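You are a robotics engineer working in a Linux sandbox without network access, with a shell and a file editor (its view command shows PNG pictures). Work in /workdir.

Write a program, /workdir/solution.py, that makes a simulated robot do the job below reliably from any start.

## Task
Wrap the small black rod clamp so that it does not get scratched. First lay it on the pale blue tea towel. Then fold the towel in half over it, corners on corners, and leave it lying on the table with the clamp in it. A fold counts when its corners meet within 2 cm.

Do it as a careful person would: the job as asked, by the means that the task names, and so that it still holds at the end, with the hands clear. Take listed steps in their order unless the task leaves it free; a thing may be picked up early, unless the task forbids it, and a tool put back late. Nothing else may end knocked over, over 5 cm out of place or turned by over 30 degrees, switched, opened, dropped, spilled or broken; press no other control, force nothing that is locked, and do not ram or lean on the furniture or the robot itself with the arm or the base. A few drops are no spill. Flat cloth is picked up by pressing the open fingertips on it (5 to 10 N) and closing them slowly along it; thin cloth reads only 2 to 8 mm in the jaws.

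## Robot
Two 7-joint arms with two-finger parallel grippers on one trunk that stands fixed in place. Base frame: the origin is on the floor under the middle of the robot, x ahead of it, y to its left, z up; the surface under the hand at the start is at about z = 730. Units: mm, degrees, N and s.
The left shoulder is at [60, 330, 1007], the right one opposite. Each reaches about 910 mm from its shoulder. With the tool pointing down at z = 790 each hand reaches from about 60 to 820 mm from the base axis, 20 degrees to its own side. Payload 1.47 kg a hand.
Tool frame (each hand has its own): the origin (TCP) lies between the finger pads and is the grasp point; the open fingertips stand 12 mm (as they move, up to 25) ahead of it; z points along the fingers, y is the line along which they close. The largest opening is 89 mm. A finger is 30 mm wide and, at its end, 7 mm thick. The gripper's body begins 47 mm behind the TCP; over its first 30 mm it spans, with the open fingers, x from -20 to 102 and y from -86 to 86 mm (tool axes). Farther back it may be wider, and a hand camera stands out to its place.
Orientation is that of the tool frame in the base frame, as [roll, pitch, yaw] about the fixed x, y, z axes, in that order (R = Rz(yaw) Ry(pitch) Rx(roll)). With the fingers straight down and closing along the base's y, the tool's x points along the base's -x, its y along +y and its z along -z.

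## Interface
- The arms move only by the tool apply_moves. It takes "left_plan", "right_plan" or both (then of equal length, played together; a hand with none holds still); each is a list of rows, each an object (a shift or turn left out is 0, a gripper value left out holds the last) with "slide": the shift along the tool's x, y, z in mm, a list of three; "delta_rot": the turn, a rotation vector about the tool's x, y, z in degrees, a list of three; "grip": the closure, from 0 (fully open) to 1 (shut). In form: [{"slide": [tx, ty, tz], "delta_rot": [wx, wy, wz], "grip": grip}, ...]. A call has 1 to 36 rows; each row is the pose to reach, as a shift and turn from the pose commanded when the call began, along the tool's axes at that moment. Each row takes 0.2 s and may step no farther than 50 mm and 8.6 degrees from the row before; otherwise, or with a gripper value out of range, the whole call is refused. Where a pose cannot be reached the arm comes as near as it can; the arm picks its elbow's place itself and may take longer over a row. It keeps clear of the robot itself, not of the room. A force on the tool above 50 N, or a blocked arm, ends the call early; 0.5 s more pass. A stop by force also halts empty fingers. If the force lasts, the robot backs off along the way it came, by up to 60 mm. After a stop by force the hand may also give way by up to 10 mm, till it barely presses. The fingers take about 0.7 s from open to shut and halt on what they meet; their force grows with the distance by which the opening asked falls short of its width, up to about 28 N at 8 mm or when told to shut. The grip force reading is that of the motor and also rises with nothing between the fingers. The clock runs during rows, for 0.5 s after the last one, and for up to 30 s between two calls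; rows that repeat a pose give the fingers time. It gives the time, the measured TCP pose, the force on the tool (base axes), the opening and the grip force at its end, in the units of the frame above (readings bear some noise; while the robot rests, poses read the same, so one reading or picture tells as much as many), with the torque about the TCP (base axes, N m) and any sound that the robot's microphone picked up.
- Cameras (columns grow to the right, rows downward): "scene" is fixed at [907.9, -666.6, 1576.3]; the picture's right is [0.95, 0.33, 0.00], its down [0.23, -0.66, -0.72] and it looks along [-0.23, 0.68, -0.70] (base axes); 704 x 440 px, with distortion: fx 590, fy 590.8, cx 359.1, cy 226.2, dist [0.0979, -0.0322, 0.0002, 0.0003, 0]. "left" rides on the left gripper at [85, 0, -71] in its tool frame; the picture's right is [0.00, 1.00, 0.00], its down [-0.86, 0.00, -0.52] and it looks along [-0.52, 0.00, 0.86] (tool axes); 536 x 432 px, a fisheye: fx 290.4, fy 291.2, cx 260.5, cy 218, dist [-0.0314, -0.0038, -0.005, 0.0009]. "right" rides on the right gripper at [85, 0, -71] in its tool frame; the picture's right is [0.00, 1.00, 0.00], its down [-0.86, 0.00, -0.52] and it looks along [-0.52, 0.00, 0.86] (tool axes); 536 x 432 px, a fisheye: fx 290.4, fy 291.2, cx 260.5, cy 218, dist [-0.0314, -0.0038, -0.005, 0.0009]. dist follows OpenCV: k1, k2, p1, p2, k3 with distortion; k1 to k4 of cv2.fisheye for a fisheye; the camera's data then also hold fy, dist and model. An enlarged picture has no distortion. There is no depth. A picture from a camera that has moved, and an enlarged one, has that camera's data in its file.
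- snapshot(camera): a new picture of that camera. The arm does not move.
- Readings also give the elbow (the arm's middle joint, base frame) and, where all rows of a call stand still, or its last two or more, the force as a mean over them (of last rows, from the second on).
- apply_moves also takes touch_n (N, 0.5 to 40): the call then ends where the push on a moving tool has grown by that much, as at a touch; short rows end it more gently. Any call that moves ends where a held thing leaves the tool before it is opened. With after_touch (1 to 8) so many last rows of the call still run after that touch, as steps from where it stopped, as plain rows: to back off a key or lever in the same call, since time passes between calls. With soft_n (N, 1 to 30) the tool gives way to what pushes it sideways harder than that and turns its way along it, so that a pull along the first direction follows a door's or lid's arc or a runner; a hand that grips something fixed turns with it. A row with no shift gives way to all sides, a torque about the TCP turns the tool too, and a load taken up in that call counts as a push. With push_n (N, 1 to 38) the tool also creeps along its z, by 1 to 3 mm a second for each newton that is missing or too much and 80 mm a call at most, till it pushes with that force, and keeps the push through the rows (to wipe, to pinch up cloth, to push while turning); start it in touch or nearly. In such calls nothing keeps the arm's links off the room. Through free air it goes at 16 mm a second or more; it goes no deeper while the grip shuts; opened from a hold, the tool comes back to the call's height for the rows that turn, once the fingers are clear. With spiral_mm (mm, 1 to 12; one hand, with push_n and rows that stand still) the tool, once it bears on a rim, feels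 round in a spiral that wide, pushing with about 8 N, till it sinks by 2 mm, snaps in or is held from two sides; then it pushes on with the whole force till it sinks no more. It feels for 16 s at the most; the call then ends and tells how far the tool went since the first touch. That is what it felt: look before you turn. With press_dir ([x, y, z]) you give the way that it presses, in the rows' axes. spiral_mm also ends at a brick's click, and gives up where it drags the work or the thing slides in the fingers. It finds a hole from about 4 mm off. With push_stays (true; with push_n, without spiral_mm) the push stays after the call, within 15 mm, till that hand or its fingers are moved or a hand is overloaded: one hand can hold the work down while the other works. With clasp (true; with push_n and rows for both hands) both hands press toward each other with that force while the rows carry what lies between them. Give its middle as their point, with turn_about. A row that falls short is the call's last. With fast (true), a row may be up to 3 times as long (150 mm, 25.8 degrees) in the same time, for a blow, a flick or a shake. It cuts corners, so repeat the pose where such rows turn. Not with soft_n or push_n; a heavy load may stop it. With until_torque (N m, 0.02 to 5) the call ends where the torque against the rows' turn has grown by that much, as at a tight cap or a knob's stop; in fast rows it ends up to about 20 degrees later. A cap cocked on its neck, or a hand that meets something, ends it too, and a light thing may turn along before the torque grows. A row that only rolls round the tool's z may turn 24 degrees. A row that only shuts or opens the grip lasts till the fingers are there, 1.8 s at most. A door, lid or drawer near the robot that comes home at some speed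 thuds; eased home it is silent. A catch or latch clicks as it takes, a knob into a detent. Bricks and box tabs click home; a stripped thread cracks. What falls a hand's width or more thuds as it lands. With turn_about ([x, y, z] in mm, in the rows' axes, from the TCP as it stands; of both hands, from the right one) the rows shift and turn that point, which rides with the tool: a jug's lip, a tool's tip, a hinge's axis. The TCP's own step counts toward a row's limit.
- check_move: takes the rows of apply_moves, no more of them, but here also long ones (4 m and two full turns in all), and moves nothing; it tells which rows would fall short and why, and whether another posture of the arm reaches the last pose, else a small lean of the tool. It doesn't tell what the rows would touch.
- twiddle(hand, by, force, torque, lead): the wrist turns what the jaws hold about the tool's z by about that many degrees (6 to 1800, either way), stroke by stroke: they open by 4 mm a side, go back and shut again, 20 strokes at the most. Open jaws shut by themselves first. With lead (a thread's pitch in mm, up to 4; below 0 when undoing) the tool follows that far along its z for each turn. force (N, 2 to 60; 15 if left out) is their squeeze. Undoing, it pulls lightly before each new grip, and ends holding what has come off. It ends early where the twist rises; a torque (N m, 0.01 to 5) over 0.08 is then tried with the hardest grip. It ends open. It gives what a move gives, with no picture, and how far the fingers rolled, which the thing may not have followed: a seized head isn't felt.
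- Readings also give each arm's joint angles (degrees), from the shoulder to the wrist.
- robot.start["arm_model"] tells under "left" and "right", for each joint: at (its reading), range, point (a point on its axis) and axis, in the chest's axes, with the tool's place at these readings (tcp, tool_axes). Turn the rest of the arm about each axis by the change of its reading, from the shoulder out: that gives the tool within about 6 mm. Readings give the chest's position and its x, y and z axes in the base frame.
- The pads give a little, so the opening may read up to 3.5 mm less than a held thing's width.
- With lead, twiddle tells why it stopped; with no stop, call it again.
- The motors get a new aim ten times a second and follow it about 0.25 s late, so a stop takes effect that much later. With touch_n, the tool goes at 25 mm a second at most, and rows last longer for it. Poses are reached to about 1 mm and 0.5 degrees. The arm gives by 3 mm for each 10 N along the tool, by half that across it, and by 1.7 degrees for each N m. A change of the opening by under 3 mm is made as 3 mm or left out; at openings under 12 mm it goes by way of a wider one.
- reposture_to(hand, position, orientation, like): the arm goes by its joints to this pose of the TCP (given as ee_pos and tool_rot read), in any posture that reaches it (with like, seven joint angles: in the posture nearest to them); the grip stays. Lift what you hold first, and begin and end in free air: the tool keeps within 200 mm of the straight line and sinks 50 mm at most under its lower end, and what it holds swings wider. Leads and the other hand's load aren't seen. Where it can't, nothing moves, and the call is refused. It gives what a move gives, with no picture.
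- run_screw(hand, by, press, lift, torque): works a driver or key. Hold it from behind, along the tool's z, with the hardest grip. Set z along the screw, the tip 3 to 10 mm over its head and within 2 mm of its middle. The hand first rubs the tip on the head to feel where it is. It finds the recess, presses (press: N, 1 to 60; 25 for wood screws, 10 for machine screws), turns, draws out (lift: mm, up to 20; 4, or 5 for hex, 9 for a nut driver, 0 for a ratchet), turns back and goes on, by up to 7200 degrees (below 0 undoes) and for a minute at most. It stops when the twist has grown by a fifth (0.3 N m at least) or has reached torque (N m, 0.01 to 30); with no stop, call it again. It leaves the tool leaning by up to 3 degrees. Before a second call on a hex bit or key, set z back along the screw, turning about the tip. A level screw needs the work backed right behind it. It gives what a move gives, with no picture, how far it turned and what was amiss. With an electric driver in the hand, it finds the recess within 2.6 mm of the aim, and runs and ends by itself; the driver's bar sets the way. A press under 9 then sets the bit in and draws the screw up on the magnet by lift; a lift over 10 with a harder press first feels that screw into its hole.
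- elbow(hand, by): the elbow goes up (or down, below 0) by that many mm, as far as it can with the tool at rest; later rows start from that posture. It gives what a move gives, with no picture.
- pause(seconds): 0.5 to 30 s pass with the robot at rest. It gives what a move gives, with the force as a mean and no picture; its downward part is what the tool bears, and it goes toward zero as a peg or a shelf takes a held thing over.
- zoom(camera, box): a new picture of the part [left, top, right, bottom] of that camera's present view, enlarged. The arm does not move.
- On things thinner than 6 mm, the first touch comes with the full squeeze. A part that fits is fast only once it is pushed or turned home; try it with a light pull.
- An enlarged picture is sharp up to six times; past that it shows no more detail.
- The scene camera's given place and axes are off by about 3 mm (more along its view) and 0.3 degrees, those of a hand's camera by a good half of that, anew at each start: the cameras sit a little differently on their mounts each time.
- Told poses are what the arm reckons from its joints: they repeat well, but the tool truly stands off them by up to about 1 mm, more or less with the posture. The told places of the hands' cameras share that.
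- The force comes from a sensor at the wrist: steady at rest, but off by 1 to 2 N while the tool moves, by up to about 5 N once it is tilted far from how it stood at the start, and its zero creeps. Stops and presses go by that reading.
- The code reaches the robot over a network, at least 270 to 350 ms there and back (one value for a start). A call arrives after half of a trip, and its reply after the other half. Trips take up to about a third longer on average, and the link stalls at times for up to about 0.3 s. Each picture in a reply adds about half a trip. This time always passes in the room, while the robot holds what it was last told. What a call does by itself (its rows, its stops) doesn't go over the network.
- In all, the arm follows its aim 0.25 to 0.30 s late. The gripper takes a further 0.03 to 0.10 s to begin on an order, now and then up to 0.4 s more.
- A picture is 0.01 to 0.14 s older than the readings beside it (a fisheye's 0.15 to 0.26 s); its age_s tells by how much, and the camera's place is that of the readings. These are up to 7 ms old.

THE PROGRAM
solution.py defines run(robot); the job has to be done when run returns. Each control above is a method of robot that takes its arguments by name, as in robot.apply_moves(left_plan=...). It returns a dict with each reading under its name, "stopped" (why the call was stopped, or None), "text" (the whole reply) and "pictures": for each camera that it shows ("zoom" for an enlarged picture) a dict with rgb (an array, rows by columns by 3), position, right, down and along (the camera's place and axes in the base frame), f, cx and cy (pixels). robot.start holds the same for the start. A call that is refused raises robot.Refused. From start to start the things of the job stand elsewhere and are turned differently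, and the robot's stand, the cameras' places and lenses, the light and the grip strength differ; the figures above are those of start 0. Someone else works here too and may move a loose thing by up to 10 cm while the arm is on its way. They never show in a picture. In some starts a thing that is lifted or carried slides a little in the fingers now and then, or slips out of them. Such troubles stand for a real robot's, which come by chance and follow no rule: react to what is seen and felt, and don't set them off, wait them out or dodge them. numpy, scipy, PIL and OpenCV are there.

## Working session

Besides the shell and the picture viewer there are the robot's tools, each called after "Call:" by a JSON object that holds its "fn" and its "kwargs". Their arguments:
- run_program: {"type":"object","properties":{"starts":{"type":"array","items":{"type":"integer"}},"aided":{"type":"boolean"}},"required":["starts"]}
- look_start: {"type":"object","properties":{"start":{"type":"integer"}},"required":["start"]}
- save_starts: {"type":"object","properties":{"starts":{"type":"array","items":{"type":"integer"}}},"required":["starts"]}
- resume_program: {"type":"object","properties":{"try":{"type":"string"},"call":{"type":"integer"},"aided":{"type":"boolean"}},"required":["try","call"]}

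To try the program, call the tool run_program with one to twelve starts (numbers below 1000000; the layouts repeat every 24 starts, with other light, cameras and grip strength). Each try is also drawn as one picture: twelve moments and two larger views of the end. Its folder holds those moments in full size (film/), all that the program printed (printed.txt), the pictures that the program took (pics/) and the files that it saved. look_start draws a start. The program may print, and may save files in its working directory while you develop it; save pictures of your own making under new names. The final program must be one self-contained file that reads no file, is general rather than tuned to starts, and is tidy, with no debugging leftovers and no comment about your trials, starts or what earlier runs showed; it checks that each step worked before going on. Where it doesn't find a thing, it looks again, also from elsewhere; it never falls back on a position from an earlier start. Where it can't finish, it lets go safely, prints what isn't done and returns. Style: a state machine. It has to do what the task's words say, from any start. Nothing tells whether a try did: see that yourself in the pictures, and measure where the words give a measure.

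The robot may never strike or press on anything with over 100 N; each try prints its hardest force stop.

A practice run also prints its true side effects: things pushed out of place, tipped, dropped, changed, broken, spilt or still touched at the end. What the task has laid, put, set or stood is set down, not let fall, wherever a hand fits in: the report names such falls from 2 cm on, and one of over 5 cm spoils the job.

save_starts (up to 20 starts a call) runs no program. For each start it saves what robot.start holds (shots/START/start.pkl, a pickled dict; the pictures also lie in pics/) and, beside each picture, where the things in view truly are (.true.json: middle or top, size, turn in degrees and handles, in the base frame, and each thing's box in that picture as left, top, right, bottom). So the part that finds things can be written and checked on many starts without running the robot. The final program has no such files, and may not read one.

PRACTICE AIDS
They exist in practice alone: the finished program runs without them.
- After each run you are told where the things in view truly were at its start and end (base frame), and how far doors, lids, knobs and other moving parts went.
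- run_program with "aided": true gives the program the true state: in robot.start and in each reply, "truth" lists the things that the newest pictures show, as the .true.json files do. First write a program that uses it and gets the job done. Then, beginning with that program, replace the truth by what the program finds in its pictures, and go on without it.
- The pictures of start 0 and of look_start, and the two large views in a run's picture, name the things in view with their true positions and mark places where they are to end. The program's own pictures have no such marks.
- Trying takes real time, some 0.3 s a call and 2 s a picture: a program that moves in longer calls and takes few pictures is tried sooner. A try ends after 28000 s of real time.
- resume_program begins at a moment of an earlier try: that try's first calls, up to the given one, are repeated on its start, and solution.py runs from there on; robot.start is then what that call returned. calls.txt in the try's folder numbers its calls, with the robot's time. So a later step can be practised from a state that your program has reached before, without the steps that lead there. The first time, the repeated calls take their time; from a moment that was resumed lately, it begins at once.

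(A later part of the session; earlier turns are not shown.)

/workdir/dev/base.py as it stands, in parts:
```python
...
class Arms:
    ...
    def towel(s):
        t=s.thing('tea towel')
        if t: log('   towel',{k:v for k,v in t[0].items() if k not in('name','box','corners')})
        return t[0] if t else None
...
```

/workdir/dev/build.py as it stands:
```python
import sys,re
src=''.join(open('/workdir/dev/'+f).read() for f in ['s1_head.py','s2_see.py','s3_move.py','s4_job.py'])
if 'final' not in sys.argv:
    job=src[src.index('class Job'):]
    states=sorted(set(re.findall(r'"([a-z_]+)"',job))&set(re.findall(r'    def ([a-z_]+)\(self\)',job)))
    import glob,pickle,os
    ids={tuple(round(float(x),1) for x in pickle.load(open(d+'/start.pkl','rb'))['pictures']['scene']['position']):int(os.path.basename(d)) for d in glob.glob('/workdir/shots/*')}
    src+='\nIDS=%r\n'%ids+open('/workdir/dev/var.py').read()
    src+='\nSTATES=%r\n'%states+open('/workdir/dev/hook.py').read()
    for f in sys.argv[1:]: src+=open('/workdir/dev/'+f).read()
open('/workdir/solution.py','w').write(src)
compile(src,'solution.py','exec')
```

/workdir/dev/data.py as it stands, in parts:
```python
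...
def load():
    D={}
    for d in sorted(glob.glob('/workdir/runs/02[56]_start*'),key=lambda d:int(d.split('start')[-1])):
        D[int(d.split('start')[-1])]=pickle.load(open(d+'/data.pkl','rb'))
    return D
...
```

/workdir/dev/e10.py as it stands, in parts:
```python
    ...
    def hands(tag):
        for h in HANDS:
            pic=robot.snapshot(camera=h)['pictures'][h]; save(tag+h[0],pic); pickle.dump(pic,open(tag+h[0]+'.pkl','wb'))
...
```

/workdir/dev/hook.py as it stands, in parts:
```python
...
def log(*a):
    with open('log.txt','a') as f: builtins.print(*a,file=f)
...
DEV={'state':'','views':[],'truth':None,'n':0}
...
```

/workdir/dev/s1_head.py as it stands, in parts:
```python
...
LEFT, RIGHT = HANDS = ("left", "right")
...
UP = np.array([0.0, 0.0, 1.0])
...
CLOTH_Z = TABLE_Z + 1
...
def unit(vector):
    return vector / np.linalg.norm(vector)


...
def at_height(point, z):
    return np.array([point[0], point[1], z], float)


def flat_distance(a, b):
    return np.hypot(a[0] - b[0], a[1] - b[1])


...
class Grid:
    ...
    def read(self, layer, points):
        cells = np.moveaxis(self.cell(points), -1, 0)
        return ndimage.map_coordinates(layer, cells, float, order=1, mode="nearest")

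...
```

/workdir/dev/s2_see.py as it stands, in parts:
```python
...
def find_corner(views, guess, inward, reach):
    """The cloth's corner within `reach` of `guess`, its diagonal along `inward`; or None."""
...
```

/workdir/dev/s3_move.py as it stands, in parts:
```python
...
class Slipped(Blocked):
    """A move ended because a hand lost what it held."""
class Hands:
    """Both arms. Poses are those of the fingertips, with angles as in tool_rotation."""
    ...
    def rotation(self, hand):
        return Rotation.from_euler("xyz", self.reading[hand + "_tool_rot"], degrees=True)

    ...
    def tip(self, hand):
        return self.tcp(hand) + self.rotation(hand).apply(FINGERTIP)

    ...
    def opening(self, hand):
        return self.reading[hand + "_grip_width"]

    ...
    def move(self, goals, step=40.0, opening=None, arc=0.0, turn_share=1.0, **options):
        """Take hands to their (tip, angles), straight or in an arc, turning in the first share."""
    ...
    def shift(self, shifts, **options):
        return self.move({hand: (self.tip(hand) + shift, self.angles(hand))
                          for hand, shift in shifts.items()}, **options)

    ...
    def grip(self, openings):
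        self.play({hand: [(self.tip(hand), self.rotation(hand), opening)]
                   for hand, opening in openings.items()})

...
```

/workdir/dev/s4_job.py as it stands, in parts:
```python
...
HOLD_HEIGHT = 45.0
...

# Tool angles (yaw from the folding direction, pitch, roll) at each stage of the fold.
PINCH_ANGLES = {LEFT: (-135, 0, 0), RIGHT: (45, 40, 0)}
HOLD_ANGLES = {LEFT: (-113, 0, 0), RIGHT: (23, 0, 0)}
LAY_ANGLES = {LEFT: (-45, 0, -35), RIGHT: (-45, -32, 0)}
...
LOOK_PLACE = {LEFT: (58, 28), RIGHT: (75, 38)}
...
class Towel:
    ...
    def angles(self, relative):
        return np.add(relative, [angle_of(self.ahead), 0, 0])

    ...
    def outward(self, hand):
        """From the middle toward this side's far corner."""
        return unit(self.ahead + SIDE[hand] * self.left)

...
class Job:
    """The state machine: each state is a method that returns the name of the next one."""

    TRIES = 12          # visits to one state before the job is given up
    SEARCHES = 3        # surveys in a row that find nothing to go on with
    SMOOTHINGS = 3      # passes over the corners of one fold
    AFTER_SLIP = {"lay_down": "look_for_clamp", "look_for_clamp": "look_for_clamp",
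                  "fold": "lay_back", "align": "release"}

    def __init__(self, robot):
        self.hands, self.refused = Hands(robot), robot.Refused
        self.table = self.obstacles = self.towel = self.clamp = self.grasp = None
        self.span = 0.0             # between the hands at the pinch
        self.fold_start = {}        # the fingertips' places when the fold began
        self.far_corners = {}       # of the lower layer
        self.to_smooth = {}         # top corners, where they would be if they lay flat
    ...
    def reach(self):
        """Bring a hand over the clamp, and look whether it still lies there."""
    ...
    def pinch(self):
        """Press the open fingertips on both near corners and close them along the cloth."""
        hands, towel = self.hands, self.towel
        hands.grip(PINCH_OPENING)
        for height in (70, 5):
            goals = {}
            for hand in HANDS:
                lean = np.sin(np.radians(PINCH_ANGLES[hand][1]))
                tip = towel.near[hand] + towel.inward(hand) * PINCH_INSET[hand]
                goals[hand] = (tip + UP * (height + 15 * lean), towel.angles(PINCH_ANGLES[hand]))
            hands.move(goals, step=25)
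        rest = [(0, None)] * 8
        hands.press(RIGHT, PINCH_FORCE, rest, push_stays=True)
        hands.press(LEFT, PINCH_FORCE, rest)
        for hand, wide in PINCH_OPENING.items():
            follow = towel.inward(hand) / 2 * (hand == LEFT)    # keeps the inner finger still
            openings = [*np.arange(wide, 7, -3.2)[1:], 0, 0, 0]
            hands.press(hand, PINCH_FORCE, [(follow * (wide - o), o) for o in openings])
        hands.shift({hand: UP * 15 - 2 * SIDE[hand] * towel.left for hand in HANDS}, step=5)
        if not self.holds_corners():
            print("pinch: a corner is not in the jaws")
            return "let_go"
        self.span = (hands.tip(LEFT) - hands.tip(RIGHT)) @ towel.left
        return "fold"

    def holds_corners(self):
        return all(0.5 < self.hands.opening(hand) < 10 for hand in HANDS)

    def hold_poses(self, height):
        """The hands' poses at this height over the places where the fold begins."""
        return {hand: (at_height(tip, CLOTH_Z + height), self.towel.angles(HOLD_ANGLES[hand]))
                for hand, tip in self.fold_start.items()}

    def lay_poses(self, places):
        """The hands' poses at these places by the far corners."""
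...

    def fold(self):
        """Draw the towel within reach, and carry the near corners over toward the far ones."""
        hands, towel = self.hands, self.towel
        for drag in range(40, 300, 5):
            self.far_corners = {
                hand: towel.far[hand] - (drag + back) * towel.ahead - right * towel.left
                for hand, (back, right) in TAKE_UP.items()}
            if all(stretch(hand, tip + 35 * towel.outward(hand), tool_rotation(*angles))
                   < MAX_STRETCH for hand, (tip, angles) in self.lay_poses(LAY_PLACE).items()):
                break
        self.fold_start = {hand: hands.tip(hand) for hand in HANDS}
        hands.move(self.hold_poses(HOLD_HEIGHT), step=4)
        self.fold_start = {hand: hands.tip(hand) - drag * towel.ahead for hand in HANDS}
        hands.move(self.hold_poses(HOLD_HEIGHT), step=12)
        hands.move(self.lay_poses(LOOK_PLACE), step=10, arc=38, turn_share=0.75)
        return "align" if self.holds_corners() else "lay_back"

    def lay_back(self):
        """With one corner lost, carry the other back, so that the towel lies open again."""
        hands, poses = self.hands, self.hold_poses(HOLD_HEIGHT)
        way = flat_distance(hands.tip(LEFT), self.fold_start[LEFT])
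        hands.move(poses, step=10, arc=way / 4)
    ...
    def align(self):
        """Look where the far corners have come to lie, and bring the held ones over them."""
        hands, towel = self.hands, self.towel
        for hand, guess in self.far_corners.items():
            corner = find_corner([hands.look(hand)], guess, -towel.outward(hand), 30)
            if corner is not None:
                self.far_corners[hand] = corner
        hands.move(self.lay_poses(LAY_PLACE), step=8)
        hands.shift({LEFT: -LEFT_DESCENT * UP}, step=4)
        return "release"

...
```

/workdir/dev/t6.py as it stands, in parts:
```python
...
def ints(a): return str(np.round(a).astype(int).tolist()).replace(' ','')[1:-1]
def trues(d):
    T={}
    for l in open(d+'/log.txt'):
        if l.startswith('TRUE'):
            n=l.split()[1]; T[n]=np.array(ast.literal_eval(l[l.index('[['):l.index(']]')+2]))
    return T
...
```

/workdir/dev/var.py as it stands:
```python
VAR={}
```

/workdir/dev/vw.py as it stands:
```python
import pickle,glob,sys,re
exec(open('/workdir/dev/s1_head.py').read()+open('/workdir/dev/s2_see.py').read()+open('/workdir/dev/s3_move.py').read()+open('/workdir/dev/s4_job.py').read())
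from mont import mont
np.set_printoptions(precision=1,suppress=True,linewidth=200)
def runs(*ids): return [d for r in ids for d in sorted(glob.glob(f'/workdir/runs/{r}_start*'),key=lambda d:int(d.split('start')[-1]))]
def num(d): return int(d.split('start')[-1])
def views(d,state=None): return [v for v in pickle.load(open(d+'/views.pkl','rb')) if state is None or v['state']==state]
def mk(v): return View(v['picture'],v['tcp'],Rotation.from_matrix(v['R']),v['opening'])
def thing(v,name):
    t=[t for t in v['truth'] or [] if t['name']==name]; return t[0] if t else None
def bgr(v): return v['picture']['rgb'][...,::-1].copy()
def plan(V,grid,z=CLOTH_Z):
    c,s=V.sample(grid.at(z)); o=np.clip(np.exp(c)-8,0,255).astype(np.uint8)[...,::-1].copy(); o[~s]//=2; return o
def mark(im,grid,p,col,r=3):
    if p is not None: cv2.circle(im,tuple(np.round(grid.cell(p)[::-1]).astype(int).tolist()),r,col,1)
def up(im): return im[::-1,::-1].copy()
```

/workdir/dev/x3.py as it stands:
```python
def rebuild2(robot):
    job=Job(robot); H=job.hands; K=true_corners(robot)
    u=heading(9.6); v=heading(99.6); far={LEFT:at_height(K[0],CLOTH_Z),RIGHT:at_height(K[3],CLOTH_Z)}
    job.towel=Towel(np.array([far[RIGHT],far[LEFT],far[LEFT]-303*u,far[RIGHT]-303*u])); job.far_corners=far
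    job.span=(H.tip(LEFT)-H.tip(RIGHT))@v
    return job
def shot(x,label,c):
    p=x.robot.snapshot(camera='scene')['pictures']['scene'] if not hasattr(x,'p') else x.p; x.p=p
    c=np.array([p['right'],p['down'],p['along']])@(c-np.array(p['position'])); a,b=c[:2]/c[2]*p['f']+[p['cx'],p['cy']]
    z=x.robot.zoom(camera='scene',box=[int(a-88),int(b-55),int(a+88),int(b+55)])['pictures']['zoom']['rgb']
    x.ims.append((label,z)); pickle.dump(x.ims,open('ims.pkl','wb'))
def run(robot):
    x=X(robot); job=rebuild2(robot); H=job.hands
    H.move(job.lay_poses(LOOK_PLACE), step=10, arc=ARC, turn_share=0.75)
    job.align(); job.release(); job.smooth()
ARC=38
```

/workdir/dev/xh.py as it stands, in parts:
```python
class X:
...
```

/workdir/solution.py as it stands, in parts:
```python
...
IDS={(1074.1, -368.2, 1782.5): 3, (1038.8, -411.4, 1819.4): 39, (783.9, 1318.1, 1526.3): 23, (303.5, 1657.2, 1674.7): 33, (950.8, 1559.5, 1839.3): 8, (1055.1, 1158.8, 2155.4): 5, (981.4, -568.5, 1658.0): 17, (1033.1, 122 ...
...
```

View /workdir/v/a.png

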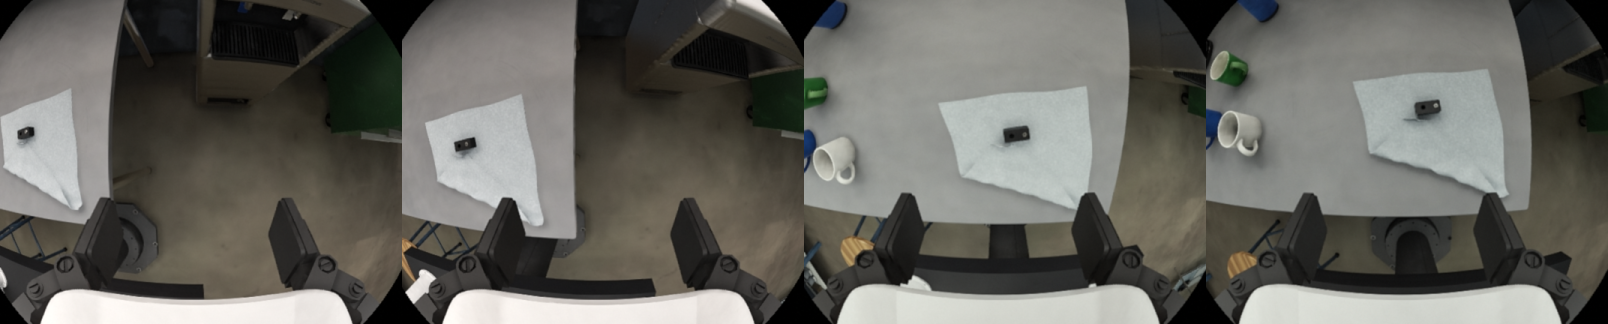

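```bash
cd /workdir/dev && python3 - <<'E'
s=open('s4_job.py').read()
s=s.replace('''        self.span = (hands.tip(LEFT) - hands.tip(RIGHT)) @ towel.left
        return "fold"
''','''        self.span = (hands.tip(LEFT) - hands.tip(RIGHT)) @ towel.left
        return "draw_in"
''')
s=s.replace('''    def fold(self):
        """Draw the towel within reach, and carry the near corners over toward the far ones."""
''','''    def draw_in(self):
        """Lift the near corners, and draw the towel in till its far corners are within reach."""
''')
s=s.replace('''        hands.move(self.hold_poses(HOLD_HEIGHT), step=12)
        hands.move(self.lay_poses(LOOK_PLACE), step=10, arc=38, turn_share=0.75)
        return "align" if self.holds_corners() else "lay_back"
''','''        hands.move(self.hold_poses(HOLD_HEIGHT), step=12)
        return "fold" if self.holds_corners() else "lay_back"

    def fold(self):
        """Carry the near corners over the clamp toward the far ones."""
        self.hands.move(self.lay_poses(LOOK_PLACE), step=10, arc=38, turn_share=0.75)
        return "align" if self.holds_corners() else "lay_back"
''')
s=s.replace('''"fold": "lay_back", "align": "release"}''','''"draw_in": "lay_back", "fold": "lay_back", "align": "release"}''')
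open('s4_job.py','w').write(s)
E
cat > xf.py <<'E'
FAULT={3:('pinch',RIGHT),8:('pinch',LEFT),6:('draw_in',RIGHT)}
_p=Hands.play
def run(robot,_run=run):
    k=IDS.get(tuple(round(float(x),1) for x in robot.start["pictures"]["scene"]["position"]))
    todo=[FAULT[k]]
    def play(self,ways,**kw):
        if todo and DEV['state']==todo[0][0]:
            h=todo[0][1]
            if DEV['state']=='pinch' and list(ways)==[h] and 'push_n' in kw and len(ways[h])>8:
                todo.pop(); _p(self,{h:[(self.tip(h)+UP*12,self.rotation(h),None)]}); self.grip({h:0}); print('FAULT',h); return False
            if DEV['state']=='draw_in':
                todo.pop(); _p(self,ways); self.grip({h:25}); self.shift({h:UP*30}); self.grip({h:0}); self.shift({h:-UP*30}); print('FAULT',h); raise Slipped('left the tool')
        return _p(self,ways,**kw)
    Hands.play=play
    _run(robot)
E
python3 build.py xf.py
```

```text
(no output)
```

Call:
{"fn": "run_program", "kwargs": {"starts": [3,8,6], "aided": true}}

```text
start 3: the program ran to its end; ended at 308 s after 166 calls; force stops 0; side effects: none; picture: runs/075_start3/film.png
truly, at the start (base frame, mm): rod clamp middle [763.0, 228.0, 742.0], turned 135.0 degrees; tea towel middle [649.0, -1.0, 731.0], its own corners [[778.0, 179.0, 731.0], [480.0, 129.0, 731.0], [525.0, -172.0, 731.0], [823.0, -121.0, 731.0]], 100% lying open; tea table top top [765.0, 350.0, 730.0], turned -90.0 degrees; mug middle [506.0, 380.0, 777.0], turned -140.0 degrees; mug middle [686.0, 450.0, 777.0], turned -100.0 degrees; mug middle [536.0, 550.0, 777.0], turned 180.0 degrees
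truly, at the end (base frame, mm): tea towel middle [591.0, -25.0, 736.0], its own corners [[648.0, 127.0, 731.0], [653.0, 121.0, 732.0], [664.0, -165.0, 733.0], [667.0, -166.0, 731.0]], 49% lying open; tea table top top [765.0, 350.0, 730.0], turned -90.0 degrees; mug middle [506.0, 380.0, 777.0], turned -140.0 degrees; mug middle [686.0, 450.0, 777.0], turned -100.0 degrees; mug middle [536.0, 550.0, 777.0], turned 180.0 degrees
truly, parts that move: kettle lid turns from 0 (shut) to 82 (open) degrees: -0 at the start, -0 to -0 on the way, -0 at the end; kettle switch turns from 0 (shut) to 14 (open) degrees: 0 at the start, 0 to 0 on the way, 0 at the end
lay_down: a hand lost its hold
aim -1,0,0|-1,0,0|-4,0,0|2,-1,0 FAULT right
pinch: a corner is not in the jaws
w [2.4, 0.0] aim 1,-1,0|-1,-1,0|-2,0,0|-1,-1,0 w [2.4, 2.0] fold 19,-18,0|-1,-13,0 align 1,-1,0|1,0,0 held -49,30,40|-3,4,22 T 0 release -27,-30,26|-6,8,2 smooth 4,-7,1|-3,2,2 The corners meet within 10 mm (left) and 3 mm (right).
The clamp is wrapped.

start 8: the program ran to its end; ended at 260 s after 142 calls; force stops 0; side effects: none; picture: runs/075_start8/film.png
truly, at the start (base frame, mm): rod clamp middle [372.0, 387.0, 742.0], turned -91.0 degrees; tea towel middle [599.0, -1.0, 731.0], its own corners [[728.0, 179.0, 731.0], [430.0, 129.0, 731.0], [475.0, -172.0, 731.0], [773.0, -121.0, 731.0]], 100% lying open; tea table top top [715.0, 350.0, 730.0], turned -90.0 degrees; mug middle [520.0, 421.0, 777.0], turned -140.0 degrees; mug middle [700.0, 491.0, 777.0], turned -100.0 degrees; mug middle [550.0, 591.0, 777.0], turned 180.0 degrees; flask cup middle [900.0, 450.0, 962.0], turned -90.0 degrees; vacuum flask middle [900.0, 450.0, 856.0], turned -90.0 degrees
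truly, at the end (base frame, mm): rod clamp middle [579.0, 1.0, 743.0], turned -83.0 degrees; tea towel middle [546.0, -18.0, 734.0], its own corners [[648.0, 155.0, 731.0], [497.0, 88.0, 737.0], [481.0, -164.0, 757.0], [676.0, -148.0, 731.0]], 66% lying open; tea table top top [715.0, 350.0, 730.0], turned -90.0 degrees; mug middle [520.0, 421.0, 777.0], turned -140.0 degrees
truly, parts that move: kettle switch turns from 0 (shut) to 14 (open) degrees: 0 at the start, 0 to 0 on the way, 0 at the end; kettle lid turns from 0 (shut) to 82 (open) degrees: -0 at the start, -0 to -0 on the way, -0 at the end
aim 0,1,0|1,0,0|1,0,0|1,2,0 FAULT left
pinch: a corner is not in the jaws
w [0.0, 1.9] aim -1,1,0|3,-1,-13|0,-2,0|0,1,0 w [2.2, 1.9] fold: a pose was out of reach
let_go: a pose was out of reach
survey: a pose was out of reach
let_go: a pose was out of reach
survey: a pose was out of reach
let_go: a pose was out of reach
survey: a pose was out of reach
let_go: a pose was out of reach
Not done: the towel is not folded in half over the clamp.

start 6: the program ran to its end; ended at 289 s after 160 calls; force stops 0; side effects: none; picture: runs/075_start6/film.png
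truly, at the start (base frame, mm): rod clamp middle [436.0, 205.0, 742.0], turned 155.0 degrees; tea towel middle [549.0, -1.0, 731.0], its own corners [[678.0, 179.0, 731.0], [380.0, 129.0, 731.0], [425.0, -172.0, 731.0], [723.0, -121.0, 731.0]], 100% lying open; tea table top top [665.0, 350.0, 730.0], turned -90.0 degrees; mug middle [569.0, 380.0, 777.0], turned -140.0 degrees; mug middle [599.0, 550.0, 777.0], turned 180.0 degrees; mug middle [749.0, 450.0, 777.0], turned -100.0 degrees; flask cup middle [850.0, 450.0, 962.0], turned -90.0 degrees; vacuum flask middle [850.0, 450.0, 856.0], turned -90.0 degrees
truly, at the end (base frame, mm): tea towel middle [576.0, -9.0, 736.0], its own corners [[641.0, 139.0, 731.0], [643.0, 136.0, 733.0], [644.0, -154.0, 731.0], [638.0, -156.0, 731.0]], 50% lying open; tea table top top [665.0, 350.0, 730.0], turned -90.0 degrees; mug middle [569.0, 380.0, 777.0], turned -140.0 degrees; mug middle [749.0, 450.0, 777.0], turned -100.0 degrees; vacuum flask middle [850.0, 450.0, 856.0], turned -90.0 degrees; flask cup middle [850.0, 450.0, 962.0], turned -90.0 degrees; mug middle [599.0, 550.0, 777.0], turned 180.0 degrees
truly, parts that move: kettle lid turns from 0 (shut) to 82 (open) degrees: -0 at the start, -0 to -0 on the way, -0 at the end; kettle switch turns from 0 (shut) to 14 (open) degrees: 0 at the start, 0 to 0 on the way, 0 at the end; water cooler cold paddle turns from 0 (shut) to 22 (open) degrees: -0 at the start, -0 to -0 on the way, -0 at the end
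aim 1,0,0|0,0,0|1,1,0|2,1,0 w [2.5, 2.0] FAULT right
draw_in: a hand lost its hold
aim 2,0,0|-1,0,-6|0,2,0|2,0,0 w [2.5, 2.0] fold 24,-24,0|-4,-18,0 align -2,1,0|-1,2,0 held -45,32,40|0,-1,20 T 1 release -27,-31,25|5,1,0 smooth 2,-3,2|6,1,0 The corners meet within 6 mm (left) and 11 mm (right).
The clamp is wrapped.
```

```bash
cd /workdir/dev && tac ../runs/075_start8/log.txt | sed -n '1,/STATE aim/p' | tac | grep -v "  left\|^TRUE" | cut -c1-135 | grep -v "^  play" | head -48
```

```text
STATE aim
       right [ 479.2 -170.7  830.2] [-125,0,0] err 1.6 F [-0.1, 0.0, 0.0] w 88.8 0.0 [-5,6,26,131,-4,44,149] st 385
       right [ 480.1 -169.   831.3] [55,0,0] err 0.8 F [-0.2, 0.0, 0.1] w 88.8 0.1 [-21,7,42,131,-7,44,-29] st 385
STATE pinch
       right [ 480.2 -169.2  831.4] [55,0,0] err 0.2 F [0.0, -0.1, -0.3] w 30.7 0.1 [-21,7,42,131,-7,44,-29] st 385
       right [ 500.7 -143.3  810.4] [55,40,0] err 0.9 F [-0.1, -1.1, -0.2] w 30.7 0.1 [-37,9,57,142,93,15,-125] st 276
       right [ 500.  -144.3  745.3] [55,40,0] err 0.8 F [-0.1, -1.0, -0.3] w 30.7 0.0 [-27,25,46,136,115,10,-156] st 286
       right [ 500.8 -143.8  741.4] [55,40,0] err 4.0 F [-1.0, -2.6, 8.0] w 30.7 0.9 [-26,26,44,135,116,10,-158] st 288
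       right [ 500.3 -142.4  741.6] [55,40,0] err 1.6 F [0.0, 0.5, 6.0] w 1.9 27.7 [-25,25,44,135,117,10,-158] st 288
       right [ 499.1 -142.2  753.1] [55,40,0] err 4.0 F [0.0, -0.6, -0.5] w 1.9 28.3 [-27,23,47,136,113,9,-153] st 284
STATE draw_in
       right [ 499.  -142.4  776.3] [33,0,0] err 0.4 F [0.0, -0.1, -0.2] w 1.9 28.2 [-14,60,66,91,122,-69,-148] st 403
       right [ 424.9 -155.6  775.1] [32,0,0] err 1.0 F [0.3, 0.1, -0.2] w 1.9 27.6 [-22,50,69,113,124,-60,-138] st 331
STATE fold
       right [ 512.1 -140.8  811.2] [-15,-22,0] err 89.2 F [0.0, 0.5, 0.0] w 1.9 28.0 [11,74,24,31,170,-95,-142] st 509
STATE let_go
       right [ 512.  -141.5  810.7] [-15,-22,0] err 0.3 F [0.1, 0.0, 0.3] w 30.0 0.1 [11,74,25,31,170,-95,-142] st 509
       right [ 510.9 -141.4  827.8] [-15,-22,1] err 52.2 F [0.0, 0.3, 0.0] w 30.0 0.1 [10,70,25,35,170,-94,-141] st 508
STATE survey
       right [ 509.6 -141.8  841.2] [-15,-22,1] err 198.8 F [0.3, 0.1, 0.2] w 88.8 0.0 [10,68,26,37,170,-95,-141] st 509
STATE let_go
       right [ 509.6 -141.9  841.2] [-15,-22,1] err 0.0 F [0.1, 0.2, 0.2] w 88.8 0.1 [10,68,26,37,170,-95,-141] st 509
       right [ 508.3 -142.9  851.5] [-15,-22,1] err 28.5 F [0.0, 0.1, 0.2] w 88.8 0.1 [10,67,26,37,170,-95,-140] st 510
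STATE survey
       right [ 507.9 -142.8  854. ] [-15,-22,1] err 186.0 F [0.3, 0.2, 0.1] w 88.8 0.0 [10,67,26,38,170,-96,-140] st 510
STATE let_go
       right [ 507.9 -142.8  854. ] [-15,-22,1] err 0.0 F [0.3, 0.1, 0.3] w 88.8 0.1 [10,67,26,38,170,-96,-140] st 510
       right [ 506.8 -143.   861.4] [-15,-22,1] err 18.6 F [0.2, 0.4, 0.5] w 88.8 0.0 [9,66,26,39,170,-96,-140] st 509
STATE survey
       right [ 506.4 -142.9  862.6] [-15,-22,1] err 177.4 F [0.5, 0.1, 0.0] w 88.8 0.0 [9,65,26,39,170,-95,-140] st 509
STATE let_go
       right [ 506.3 -143.   862.8] [-15,-22,1] err 0.0 F [0.1, 0.1, -0.1] w 88.8 0.0 [9,65,26,39,170,-95,-140] st 509
       right [ 506.2 -142.9  864.8] [-15,-22,1] err 15.2 F [-0.2, 0.0, 0.3] w 88.8 0.1 [9,65,27,39,170,-96,-140] st 510
STATE survey
  clamp Clamp(centre=array([662.6,  19.5, 742. ]), yaw=np.float64(97.4499902198009), score=np.float64(0.7664264747585325))
STATE let_go
       right [ 506.2 -143.   864.6] [-15,-22,1] err 0.0 F [0.2, 0.0, 0.0] w 88.8 0.0 [9,65,27,39,170,-96,-140] st 510
       right [ 506.3 -142.6  866.9] [-15,-22,1] err 13.1 F [-0.1, 0.0, 0.0] w 88.8 0.0 [9,65,26,39,170,-96,-140] st 510
```

```bash
cd /workdir/dev && cat > t13.py <<'E'
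from t6 import *
seen={}
for d in runs(*sys.argv[1].split(',')):
    L=open(d+'/log.txt').read().split('\n'); i=max(k for k,l in enumerate(L) if l=='STATE pinch')
    R=[l for l in L[i:] if l.startswith('       right')]
    J=lambda l:re.search(r'(\[[-\d,]*\]) st',l).group(1)
    tip=np.array(re.search(r'\[(.*?)\]',R[3]).group(1).split(),float)
    seen.setdefault(tuple(np.round(tip[:2]/25)*25),[]).append('%s %s %s %s'%(d.split('/')[-1].replace('start',''),J(R[0]),J(R[5]),J(R[6])))
for k in sorted(seen):
    print(ints(k),len(seen[k])); 
    for s in seen[k][-2:]: print('    ',s)
E
python3 t13.py 051,054,071,075; python3 - <<'E'
import pickle
s=pickle.load(open('/workdir/shots/0/start.pkl','rb'))
for j in s['arm_model']['right']['joints'] if 'joints' in s['arm_model']['right'] else s['arm_model']['right']: print(j)
print({k:v for k,v in s['arm_model']['right'].items() if k!='joints'})
E
```

```text
425,-150 1
     075_6 [-4,-8,31,145,6,42,-32] [16,6,8,152,128,22,-154] [29,6,0,141,0,33,-3]
450,-250 2
     051_20 [-10,-9,19,146,4,42,-48] [1,5,0,154,99,31,-147] [9,3,3,145,0,32,-20]
     054_20 [-10,-9,20,147,4,42,-48] [0,5,1,154,101,31,-148] [8,3,4,145,0,32,-20]
450,-200 3
     051_21 [-8,-7,25,144,4,42,-41] [3,6,9,152,110,26,-148] [16,5,4,142,-1,32,-13]
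     071_2 [-9,-7,26,144,5,42,-41] [2,7,10,152,110,27,-148] [15,6,5,142,-1,33,-12]
450,-150 2
     051_6 [-8,-4,31,141,3,42,-33] [3,9,18,149,122,22,-152] [25,8,1,138,0,34,-7]
     071_6 [-7,-4,31,141,3,42,-34] [3,9,18,149,120,22,-151] [27,8,-1,138,-1,34,-6]
500,-250 4
     054_25 [-14,0,23,137,0,43,-47] [-18,13,20,144,94,27,-143] [11,11,0,135,0,35,-22]
     071_39 [-14,0,23,137,0,43,-46] [-18,13,20,145,94,27,-143] [10,11,1,134,0,35,-21]
500,-200 10
     071_24 [-13,2,28,135,-2,43,-38] [-18,15,28,143,103,22,-145] [19,12,-2,132,0,35,-15]
     071_37 [-14,2,29,135,-1,43,-39] [-20,15,30,143,103,21,-145] [18,13,-1,132,0,35,-15]
500,-150 5
     071_33 [-21,6,42,131,-6,44,-29] [-23,20,42,139,114,13,-152] [31,15,-8,128,3,37,-11]
     075_8 [-21,7,42,131,-7,44,-29] [-27,23,47,136,113,9,-153] [-14,60,66,91,122,-69,-148]
550,-250 4
     071_10 [-23,10,31,126,-7,45,-43] [-44,26,48,136,78,15,-133] [11,18,-1,124,0,38,-23]
     071_34 [-21,10,29,126,-7,46,-42] [-40,24,43,136,82,16,-135] [12,18,-3,124,1,38,-24]
550,-200 3
     054_35 [-20,12,34,124,-9,46,-34] [-53,41,67,137,71,-5,-128] [22,20,-7,122,3,39,-19]
     071_35 [-20,12,34,125,-9,45,-35] [-52,40,66,136,73,-4,-130] [22,20,-6,121,3,39,-20]
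550,-150 5
     071_31 [-20,16,41,121,-14,47,-25] [-47,43,61,143,18,-13,-76] [23,22,-2,118,1,40,-12]
     075_3 [-20,16,41,121,-15,48,-27] [-48,44,62,143,19,-12,-79] [21,22,0,118,0,40,-13]
at
range
point
axis
slides
tcp
tool_axes
{'at': [83.73, -28.45, -66.4, 127.77, -28.26, 67.19, -148.09], 'range': [[-175.0, 175.0], [-116.0, 118.0], [-175.0, 175.0], [-3.0, 181.0], [-175.0, 175.0], [-95.0, 178.0], [-175.0, 175.0]], 'point': [[60.0, -330.0, 0.0], [60.0, -330.0, 0.0], [44.8, -468.8, 257.6], [94.6, -455.6, 267.6], [404.4, -305.8, 197.8], [404.4, -305.8, 197.8], [468.9, -265.6, 100.8]], 'axis': [[0.0, 0.0, 1.0], [-0.994, 0.1092, 0.0], [-0.052, -0.4736, 0.8792], [-0.31, 0.8446, 0.4366], [0.7823, 0.4875, -0.3877], [-0.5289, 0.8487, 0.0001], [0.0, 0.0001, -1.0]], 'slides': [False, False, False, False, False, False, False], 'tcp': [468.9, -265.6, -49.0], 'tool_axes': [[-1.0, -0.0004, 0.0], [-0.0004, 1.0, 0.0001], [0.0, 0.0001, -1.0]]}
```

```bash
cd /workdir/dev && t=$(grep -A1 "STATE draw_in" ../runs/075_start8/log.txt | tail -1 | sed 's/.* t \([0-9.]*\) .*/\1/'); grep -B3 " $t s" ../runs/075_start8/calls.txt;  for r in 071_start31 054_start35; do t=$(grep -A1 "STATE fold" ../runs/$r/log.txt | tail -1 | sed 's/.* t \([0-9.]*\) .*/\1/'); grep -B2 " $t s" ../runs/$r/calls.txt; done
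cat > xt.py <<'E'
def run(robot):
    x=X(robot); job=rebuild2(robot); H=job.hands; t=job.towel
    def say(l): print(l,ints(H.reading['right_joint angles']),ints(H.reading['right_elbow']),H.tip(RIGHT),H.reading['t'],H.opening(RIGHT))
    say('start')
    H.reading=robot.elbow(hand=RIGHT,by=100); say('elbow'); print(H.reading['text'][:160],H.reading['stopped'])
    job.fold_start={h:H.tip(h) for h in HANDS}
    H.move(job.hold_poses(HOLD_HEIGHT), step=4); say('hold')
E
python3 build.py xh.py x3.py xt.py
```

```text
114 221.5 s apply_moves
115 223.2 s apply_moves
116 223.6 s snapshot
117 227.1 s apply_moves
61 118.6 s apply_moves
62 119.0 s snapshot
63 121.8 s apply_moves
61 117.1 s apply_moves
62 117.4 s snapshot
63 120.3 s apply_moves
```

Call:
{"fn": "resume_program", "kwargs": {"try": "075_start8", "call": 115, "aided": true}}

```text
start 8: the program ran to its end; ended at 229 s after 4 calls; force stops 0; side effects: tea towel is still touched; picture: runs/076_start8/film.png
truly, at the start (base frame, mm): rod clamp middle [372.0, 387.0, 742.0], turned -91.0 degrees; tea towel middle [599.0, -1.0, 731.0], its own corners [[728.0, 179.0, 731.0], [430.0, 129.0, 731.0], [475.0, -172.0, 731.0], [773.0, -121.0, 731.0]], 100% lying open; tea table top top [715.0, 350.0, 730.0], turned -90.0 degrees; mug middle [520.0, 421.0, 777.0], turned -140.0 degrees; mug middle [700.0, 491.0, 777.0], turned -100.0 degrees; mug middle [550.0, 591.0, 777.0], turned 180.0 degrees; flask cup middle [900.0, 450.0, 962.0], turned -90.0 degrees; vacuum flask middle [900.0, 450.0, 856.0], turned -90.0 degrees
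truly, at the end (base frame, mm): rod clamp middle [651.0, 15.0, 743.0], turned -84.0 degrees; tea towel middle [588.0, -7.0, 741.0], its own corners [[722.0, 169.0, 731.0], [460.0, 92.0, 766.0], [486.0, -151.0, 797.0], [744.0, -135.0, 731.0]], 94% lying open; tea table top top [715.0, 350.0, 730.0], turned -90.0 degrees; mug middle [520.0, 421.0, 777.0], turned -140.0 degrees
truly, parts that move: kettle switch turns from 0 (shut) to 14 (open) degrees: 0 at the start, 0 to 0 on the way, 0 at the end; kettle lid turns from 0 (shut) to 82 (open) degrees: -0 at the start, -0 to -0 on the way, -0 at the end
start [-27,23,47,136,113,9,-153] [210,-363,1262] [ 499.1 -142.1  753.1] 223.2 1.9
elbow [-19,20,39,137,111,13,-149] [202,-344,1268] [ 499.2 -142.3  752.9] 225.7 1.9
t: 225.7
left_ee_pos: [466.1, 90.8, 767.7]
left_tool_rot: [180.0, 0.0, -125.2]
left_force: [0.0, 0.4, 0.5]
left_wrist_torque: [-0.06, 0.0, 0.0]
left_grip_width: None
hold [33,17,-10,126,5,37,-13] [177,-265,1273] [ 499.6 -142.1  776.2] 228.6 1.9
```

Call:
{"fn": "resume_program", "kwargs": {"try": "071_start31", "call": 61, "aided": true}}

```text
start 31: the program ran to its end; ended at 125 s after 4 calls; force stops 0; side effects: tea towel is still touched; picture: runs/077_start31/film.png
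truly, at the start (base frame, mm): rod clamp middle [550.0, 234.0, 742.0], turned -143.0 degrees; tea towel middle [649.0, -1.0, 731.0], its own corners [[778.0, 179.0, 731.0], [480.0, 129.0, 731.0], [525.0, -172.0, 731.0], [823.0, -121.0, 731.0]], 100% lying open; tea table top top [765.0, 350.0, 730.0], turned -90.0 degrees; mug middle [640.0, 380.0, 777.0], turned -140.0 degrees; mug middle [670.0, 550.0, 777.0], turned 180.0 degrees
truly, at the end (base frame, mm): rod clamp middle [703.0, 10.0, 743.0], turned 97.0 degrees; tea towel middle [640.0, -4.0, 742.0], its own corners [[775.0, 170.0, 731.0], [511.0, 103.0, 764.0], [530.0, -153.0, 794.0], [799.0, -133.0, 731.0]], 96% lying open; tea table top top [765.0, 350.0, 730.0], turned -90.0 degrees; mug middle [640.0, 380.0, 777.0], turned -140.0 degrees
truly, parts that move: kettle lid turns from 0 (shut) to 82 (open) degrees: -0 at the start, -0 to -0 on the way, -0 at the end; kettle switch turns from 0 (shut) to 14 (open) degrees: 0 at the start, 0 to 0 on the way, 0 at the end
start [-47,43,61,143,18,-13,-76] [243,-460,1203] [ 541.7 -145.4  752.2] 118.6 2.0
elbow [-23,35,21,132,-77,-24,18] [260,-394,1218] [ 542.6 -146.3  752. ] 122.2 2.0
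t: 122.2
left_ee_pos: [517.2, 100.3, 767.1]
left_tool_rot: [180.0, -0.2, -125.7]
left_force: [-0.4, -0.2, -0.2]
left_wrist_torque: [-0.02, -0.07, -0.01]
left_gr None
hold [42,56,-41,73,-143,-65,145] [281,-180,1138] [ 542.  -145.5  776.1] 124.9 2.0
```

```bash
cd /workdir/dev && cat > xt.py <<'E'
def run(robot):
    x=X(robot); job=rebuild2(robot); H=job.hands; t=job.towel
    def say(l): print(l,ints(H.reading['right_joint angles']),end=' ')
    say('start')
    tips={h:H.tip(h) for h in HANDS}; ang={h:H.angles(h) for h in HANDS}
    VIA={LEFT:(-124,0,0),RIGHT:(36,24,26)}
    H.move({h:(at_height(tips[h],CLOTH_Z+35),t.angles(VIA[h])) for h in HANDS},step=4); say('via')
    job.fold_start=tips
    H.move(job.hold_poses(HOLD_HEIGHT), step=4); say('hold')
    for k in range(2):
        H.move({h:(tips[h],ang[h]) for h in HANDS},step=4); say('back')
        H.move({h:(at_height(tips[h],CLOTH_Z+35),t.angles(VIA[h])) for h in HANDS},step=4); say('via')
        H.move(job.hold_poses(HOLD_HEIGHT), step=4); say('hold')
E
python3 build.py xh.py x3.py xt.py
```

```text
(no output)
```

Call:
{"fn": "resume_program", "kwargs": {"try": "075_start8", "call": 115, "aided": true}}

```text
start 8: the program ran to its end; ended at 242 s after 10 calls; force stops 0; side effects: tea towel is still touched; picture: runs/078_start8/film.png
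truly, at the start (base frame, mm): rod clamp middle [372.0, 387.0, 742.0], turned -91.0 degrees; tea towel middle [599.0, -1.0, 731.0], its own corners [[728.0, 179.0, 731.0], [430.0, 129.0, 731.0], [475.0, -172.0, 731.0], [773.0, -121.0, 731.0]], 100% lying open; tea table top top [715.0, 350.0, 730.0], turned -90.0 degrees; mug middle [520.0, 421.0, 777.0], turned -140.0 degrees; mug middle [700.0, 491.0, 777.0], turned -100.0 degrees; mug middle [550.0, 591.0, 777.0], turned 180.0 degrees; flask cup middle [900.0, 450.0, 962.0], turned -90.0 degrees; vacuum flask middle [900.0, 450.0, 856.0], turned -90.0 degrees
truly, at the end (base frame, mm): rod clamp middle [652.0, 15.0, 743.0], turned -83.0 degrees; tea towel middle [588.0, -6.0, 740.0], its own corners [[722.0, 169.0, 731.0], [459.0, 92.0, 765.0], [486.0, -150.0, 796.0], [744.0, -135.0, 731.0]], 94% lying open; tea table top top [715.0, 350.0, 730.0], turned -90.0 degrees; mug middle [520.0, 421.0, 777.0], turned -140.0 degrees
start [-27,23,47,136,113,9,-153] via [-22,23,33,129,41,36,-77] hold [12,17,11,126,-5,37,-6] back [-50,41,62,152,8,-18,-66] via [-48,36,58,131,11,29,-56] hold [-7,19,30,126,-16,38,2] back [-45,36,50,151,-23,-18,-37] via [-58,49,66,131,-18,30,-35] hold [-22,24,46,125,-26,41,9]
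```

Call:
{"fn": "resume_program", "kwargs": {"try": "071_start31", "call": 61, "aided": true}}

```text
start 31: the program ran to its end; ended at 139 s after 10 calls; force stops 0; side effects: tea towel is still touched; picture: runs/079_start31/film.png
truly, at the start (base frame, mm): rod clamp middle [550.0, 234.0, 742.0], turned -143.0 degrees; tea towel middle [649.0, -1.0, 731.0], its own corners [[778.0, 179.0, 731.0], [480.0, 129.0, 731.0], [525.0, -172.0, 731.0], [823.0, -121.0, 731.0]], 100% lying open; tea table top top [765.0, 350.0, 730.0], turned -90.0 degrees; mug middle [640.0, 380.0, 777.0], turned -140.0 degrees; mug middle [670.0, 550.0, 777.0], turned 180.0 degrees
truly, at the end (base frame, mm): rod clamp middle [703.0, 10.0, 743.0], turned 97.0 degrees; tea towel middle [639.0, -4.0, 742.0], its own corners [[774.0, 171.0, 731.0], [512.0, 103.0, 765.0], [529.0, -153.0, 794.0], [799.0, -133.0, 731.0]], 96% lying open; tea table top top [765.0, 350.0, 730.0], turned -90.0 degrees; mug middle [640.0, 380.0, 777.0], turned -140.0 degrees
start [-47,43,61,143,18,-13,-76] via [-36,36,47,122,17,33,-60] hold [2,24,20,117,-12,41,-3] back [-46,42,53,143,-14,-12,-48] via [-49,46,59,122,-7,32,-43] hold [-12,27,35,116,-23,43,4] back [-43,40,46,141,-36,-14,-27] via [-54,56,66,121,-25,36,-31] hold [-23,32,47,116,-33,46,11]
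```

Call:
{"fn": "resume_program", "kwargs": {"try": "054_start35", "call": 61, "aided": true}}

```text
start 35: the program ran to its end; ended at 136 s after 10 calls; force stops 0; side effects: tea towel is still touched; picture: runs/080_start35/film.png
truly, at the start (base frame, mm): rod clamp middle [455.0, 461.0, 742.0], turned 152.0 degrees; tea towel middle [649.0, -51.0, 731.0], its own corners [[778.0, 129.0, 731.0], [480.0, 79.0, 731.0], [525.0, -221.0, 731.0], [823.0, -171.0, 731.0]], 100% lying open; tea table top top [765.0, 300.0, 730.0], turned -90.0 degrees; mug middle [570.0, 419.0, 777.0], turned -140.0 degrees
truly, at the end (base frame, mm): rod clamp middle [698.0, -38.0, 743.0], turned 98.0 degrees; tea towel middle [636.0, -51.0, 743.0], its own corners [[767.0, 125.0, 731.0], [512.0, 52.0, 765.0], [522.0, -207.0, 795.0], [799.0, -177.0, 731.0]], 95% lying open; tea table top top [765.0, 300.0, 730.0], turned -90.0 degrees; mug middle [570.0, 419.0, 777.0], turned -140.0 degrees
truly, parts that move: kettle lid turns from 0 (shut) to 82 (open) degrees: -0 at the start, -0 to -0 on the way, -0 at the end; kettle switch turns from 0 (shut) to 14 (open) degrees: 0 at the start, 0 to 0 on the way, 0 at the end
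start [-53,41,67,137,71,-5,-128] via [-26,28,30,121,32,42,-76] hold [6,20,10,121,-5,39,-14] back [-57,43,64,144,19,-9,-83] via [-43,36,47,122,16,38,-64] hold [-7,21,23,121,-13,39,-8] back [-57,43,58,145,-10,-9,-58] via [-54,45,58,122,-4,37,-50] hold [-19,24,36,120,-21,42,-2]
```

```bash
cd /workdir/dev && python3 - <<'E'
s=open('s4_job.py').read()
assert 'LIFT_ANGLES' not in s
s=s.replace('''# Tool angles (yaw from the folding direction, pitch, roll) at each stage of the fold.
PINCH_ANGLES = {LEFT: (-135, 0, 0), RIGHT: (45, 40, 0)}
''','''# Tool angles (yaw from the folding direction, pitch, roll) at each stage of the fold. The right
# hand rights itself by way of a sideways lean, which keeps its wrist from flipping over.
PINCH_ANGLES = {LEFT: (-135, 0, 0), RIGHT: (45, 40, 0)}
LIFT_ANGLES = {LEFT: (-124, 0, 0), RIGHT: (36, 24, 26)}
''')
s=s.replace('''    def hold_poses(self, height):
        """The hands' poses at this height over the places where the fold begins."""
        return {hand: (at_height(tip, CLOTH_Z + height), self.towel.angles(HOLD_ANGLES[hand]))
''','''    def hold_poses(self, height, angles=HOLD_ANGLES):
        """The hands' poses at this height over the places where the fold begins."""
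        return {hand: (at_height(tip, CLOTH_Z + height), self.towel.angles(angles[hand]))
''')
s=s.replace('''        self.fold_start = {hand: hands.tip(hand) for hand in HANDS}
        hands.move(self.hold_poses(HOLD_HEIGHT), step=4)
''','''        self.fold_start = {hand: hands.tip(hand) for hand in HANDS}
        hands.move(self.hold_poses(HOLD_HEIGHT - 10, LIFT_ANGLES), step=4)
        hands.move(self.hold_poses(HOLD_HEIGHT), step=4)
''')
s=s.replace("-towel.outward(hand), 30)","-towel.outward(hand), 40)")
open('s4_job.py','w').write(s)
E
sed -n '/def aim/,/def release/p' s4_job.py; python3 build.py; ls ../runs | tail -3
```

```text
    def aim(self):
        """Measure the near corners closely, from opposite sides, which cancels camera errors."""
        hands, towel = self.hands, self.towel
        found = {hand: [] for hand in HANDS}
        for turn in (180, 0):
            hands.move({hand: (towel.near[hand] + UP * 100, towel.angles((yaw + turn, 0, 0)))
                        for hand, (yaw, _, _) in PINCH_ANGLES.items()})
            for hand in HANDS:
                corner = find_corner([hands.look(hand)], towel.near[hand], towel.inward(hand), 20)
                if corner is None:
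                    print("aim: a corner is not where it was")
                    return "check_clamp"
                found[hand].append(corner)
        for hand, (behind, ahead) in found.items():
            hands.camera_error[hand] += hands.rotation(hand).inv().apply(ahead - behind) / 2
            towel.near[hand] = (ahead + behind) / 2
        return "pinch"

    def pinch(self):
        """Press the open fingertips on both near corners and close them along the cloth."""
        hands, towel = self.hands, self.towel
        hands.grip(PINCH_OPENING)
        for height in (70, 5):
            goals = {}
            for hand in HANDS:
                lean = np.sin(np.radians(PINCH_ANGLES[hand][1]))
                tip = towel.near[hand] + towel.inward(hand) * PINCH_INSET[hand]
                goals[hand] = (tip + UP * (height + 15 * lean), towel.angles(PINCH_ANGLES[hand]))
            hands.move(goals, step=25)
        rest = [(0, None)] * 8
        hands.press(RIGHT, PINCH_FORCE, rest, push_stays=True)
        hands.press(LEFT, PINCH_FORCE, rest)
        for hand, wide in PINCH_OPENING.items():
            follow = towel.inward(hand) / 2 * (hand == LEFT)    # keeps the inner finger still
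            openings = [*np.arange(wide, 7, -3.2)[1:], 0, 0, 0]
            hands.press(hand, PINCH_FORCE, [(follow * (wide - o), o) for o in openings])
        hands.shift({hand: UP * 15 - 2 * SIDE[hand] * towel.left for hand in HANDS}, step=5)
        if not self.holds_corners():
            print("pinch: a corner is not in the jaws")
            return "let_go"
        self.span = (hands.tip(LEFT) - hands.tip(RIGHT)) @ towel.left
        return "draw_in"

    def holds_corners(self):
        return all(0.5 < self.hands.opening(hand) < 10 for hand in HANDS)

    def hold_poses(self, height, angles=HOLD_ANGLES):
        """The hands' poses at this height over the places where the fold begins."""
        return {hand: (at_height(tip, CLOTH_Z + height), self.towel.angles(angles[hand]))
                for hand, tip in self.fold_start.items()}

    def lay_poses(self, places):
        """The hands' poses at these places by the far corners."""
        far = self.far_corners
        across = unit(far[LEFT] - far[RIGHT])
        ahead, middle = np.cross(across, UP), (far[LEFT] + far[RIGHT]) / 2
        poses = {}
        for hand, (short, height) in places.items():
            sideways = SIDE[hand] * (self.span + LAY_SPREAD) / 2 - LAY_OFFSET
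            poses[hand] = (middle + sideways * across - short * ahead + height * UP,
                           self.towel.angles(LAY_ANGLES[hand]))
        return poses

    def draw_in(self):
        """Lift the near corners, and draw the towel in till its far corners are within reach."""
        hands, towel = self.hands, self.towel
        for drag in range(40, 300, 5):
            self.far_corners = {
                hand: towel.far[hand] - (drag + back) * towel.ahead - right * towel.left
                for hand, (back, right) in TAKE_UP.items()}
            if all(stretch(hand, tip + 35 * towel.outward(hand), tool_rotation(*angles))
                   < MAX_STRETCH for hand, (tip, angles) in self.lay_poses(LAY_PLACE).items()):
                break
        self.fold_start = {hand: hands.tip(hand) for hand in HANDS}
        hands.move(self.hold_poses(HOLD_HEIGHT - 10, LIFT_ANGLES), step=4)
        hands.move(self.hold_poses(HOLD_HEIGHT), step=4)
        self.fold_start = {hand: hands.tip(hand) - drag * towel.ahead for hand in HANDS}
        hands.move(self.hold_poses(HOLD_HEIGHT), step=12)
        return "fold" if self.holds_corners() else "lay_back"

    def fold(self):
        """Carry the near corners over the clamp toward the far ones."""
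        self.hands.move(self.lay_poses(LOOK_PLACE), step=10, arc=38, turn_share=0.75)
        return "align" if self.holds_corners() else "lay_back"

    def lay_back(self):
        """With one corner lost, carry the other back, so that the towel lies open again."""
        hands, poses = self.hands, self.hold_poses(HOLD_HEIGHT)
        way = flat_distance(hands.tip(LEFT), self.fold_start[LEFT])
        hands.move(poses, step=10, arc=way / 4)
        hands.move(self.hold_poses(12), step=8)
        return "let_go"

    def align(self):
        """Look where the far corners have come to lie, and bring the held ones over them."""
        hands, towel = self.hands, self.towel
        for hand, guess in self.far_corners.items():
            corner = find_corner([hands.look(hand)], guess, -towel.outward(hand), 40)
            if corner is not None:
                self.far_corners[hand] = corner
        hands.move(self.lay_poses(LAY_PLACE), step=8)
        hands.shift({LEFT: -LEFT_DESCENT * UP}, step=4)
        return "release"

    def release(self):
078_start8
079_start31
080_start35
```

```bash
cd /workdir/dev && cat > t14.py <<'E'
from t6 import *
err=[]
for d in runs('054','071'):
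    T=trues(d); vs=views(d,'align')[-2:]
    for w,k,s in zip(vs,(0,3),(1,-1)):
        V=mk(w)
        for off in ([0,0,0],[-22,22,0],[10,20,0],[-15,-10,0]):
            c=find_corner([V],T['fold'][k]+off,-unit(u+s*v),40)
            e=99 if c is None else flat_distance(c,T['fold'][k]); err.append(e)
            if e>6: print(d[-11:],w['hand'],off,round(e))
print(len(err),np.percentile(err,[50,90,100]))
E
python3 t14.py
```

```text
192 [1.4 3.1 3.6]
```

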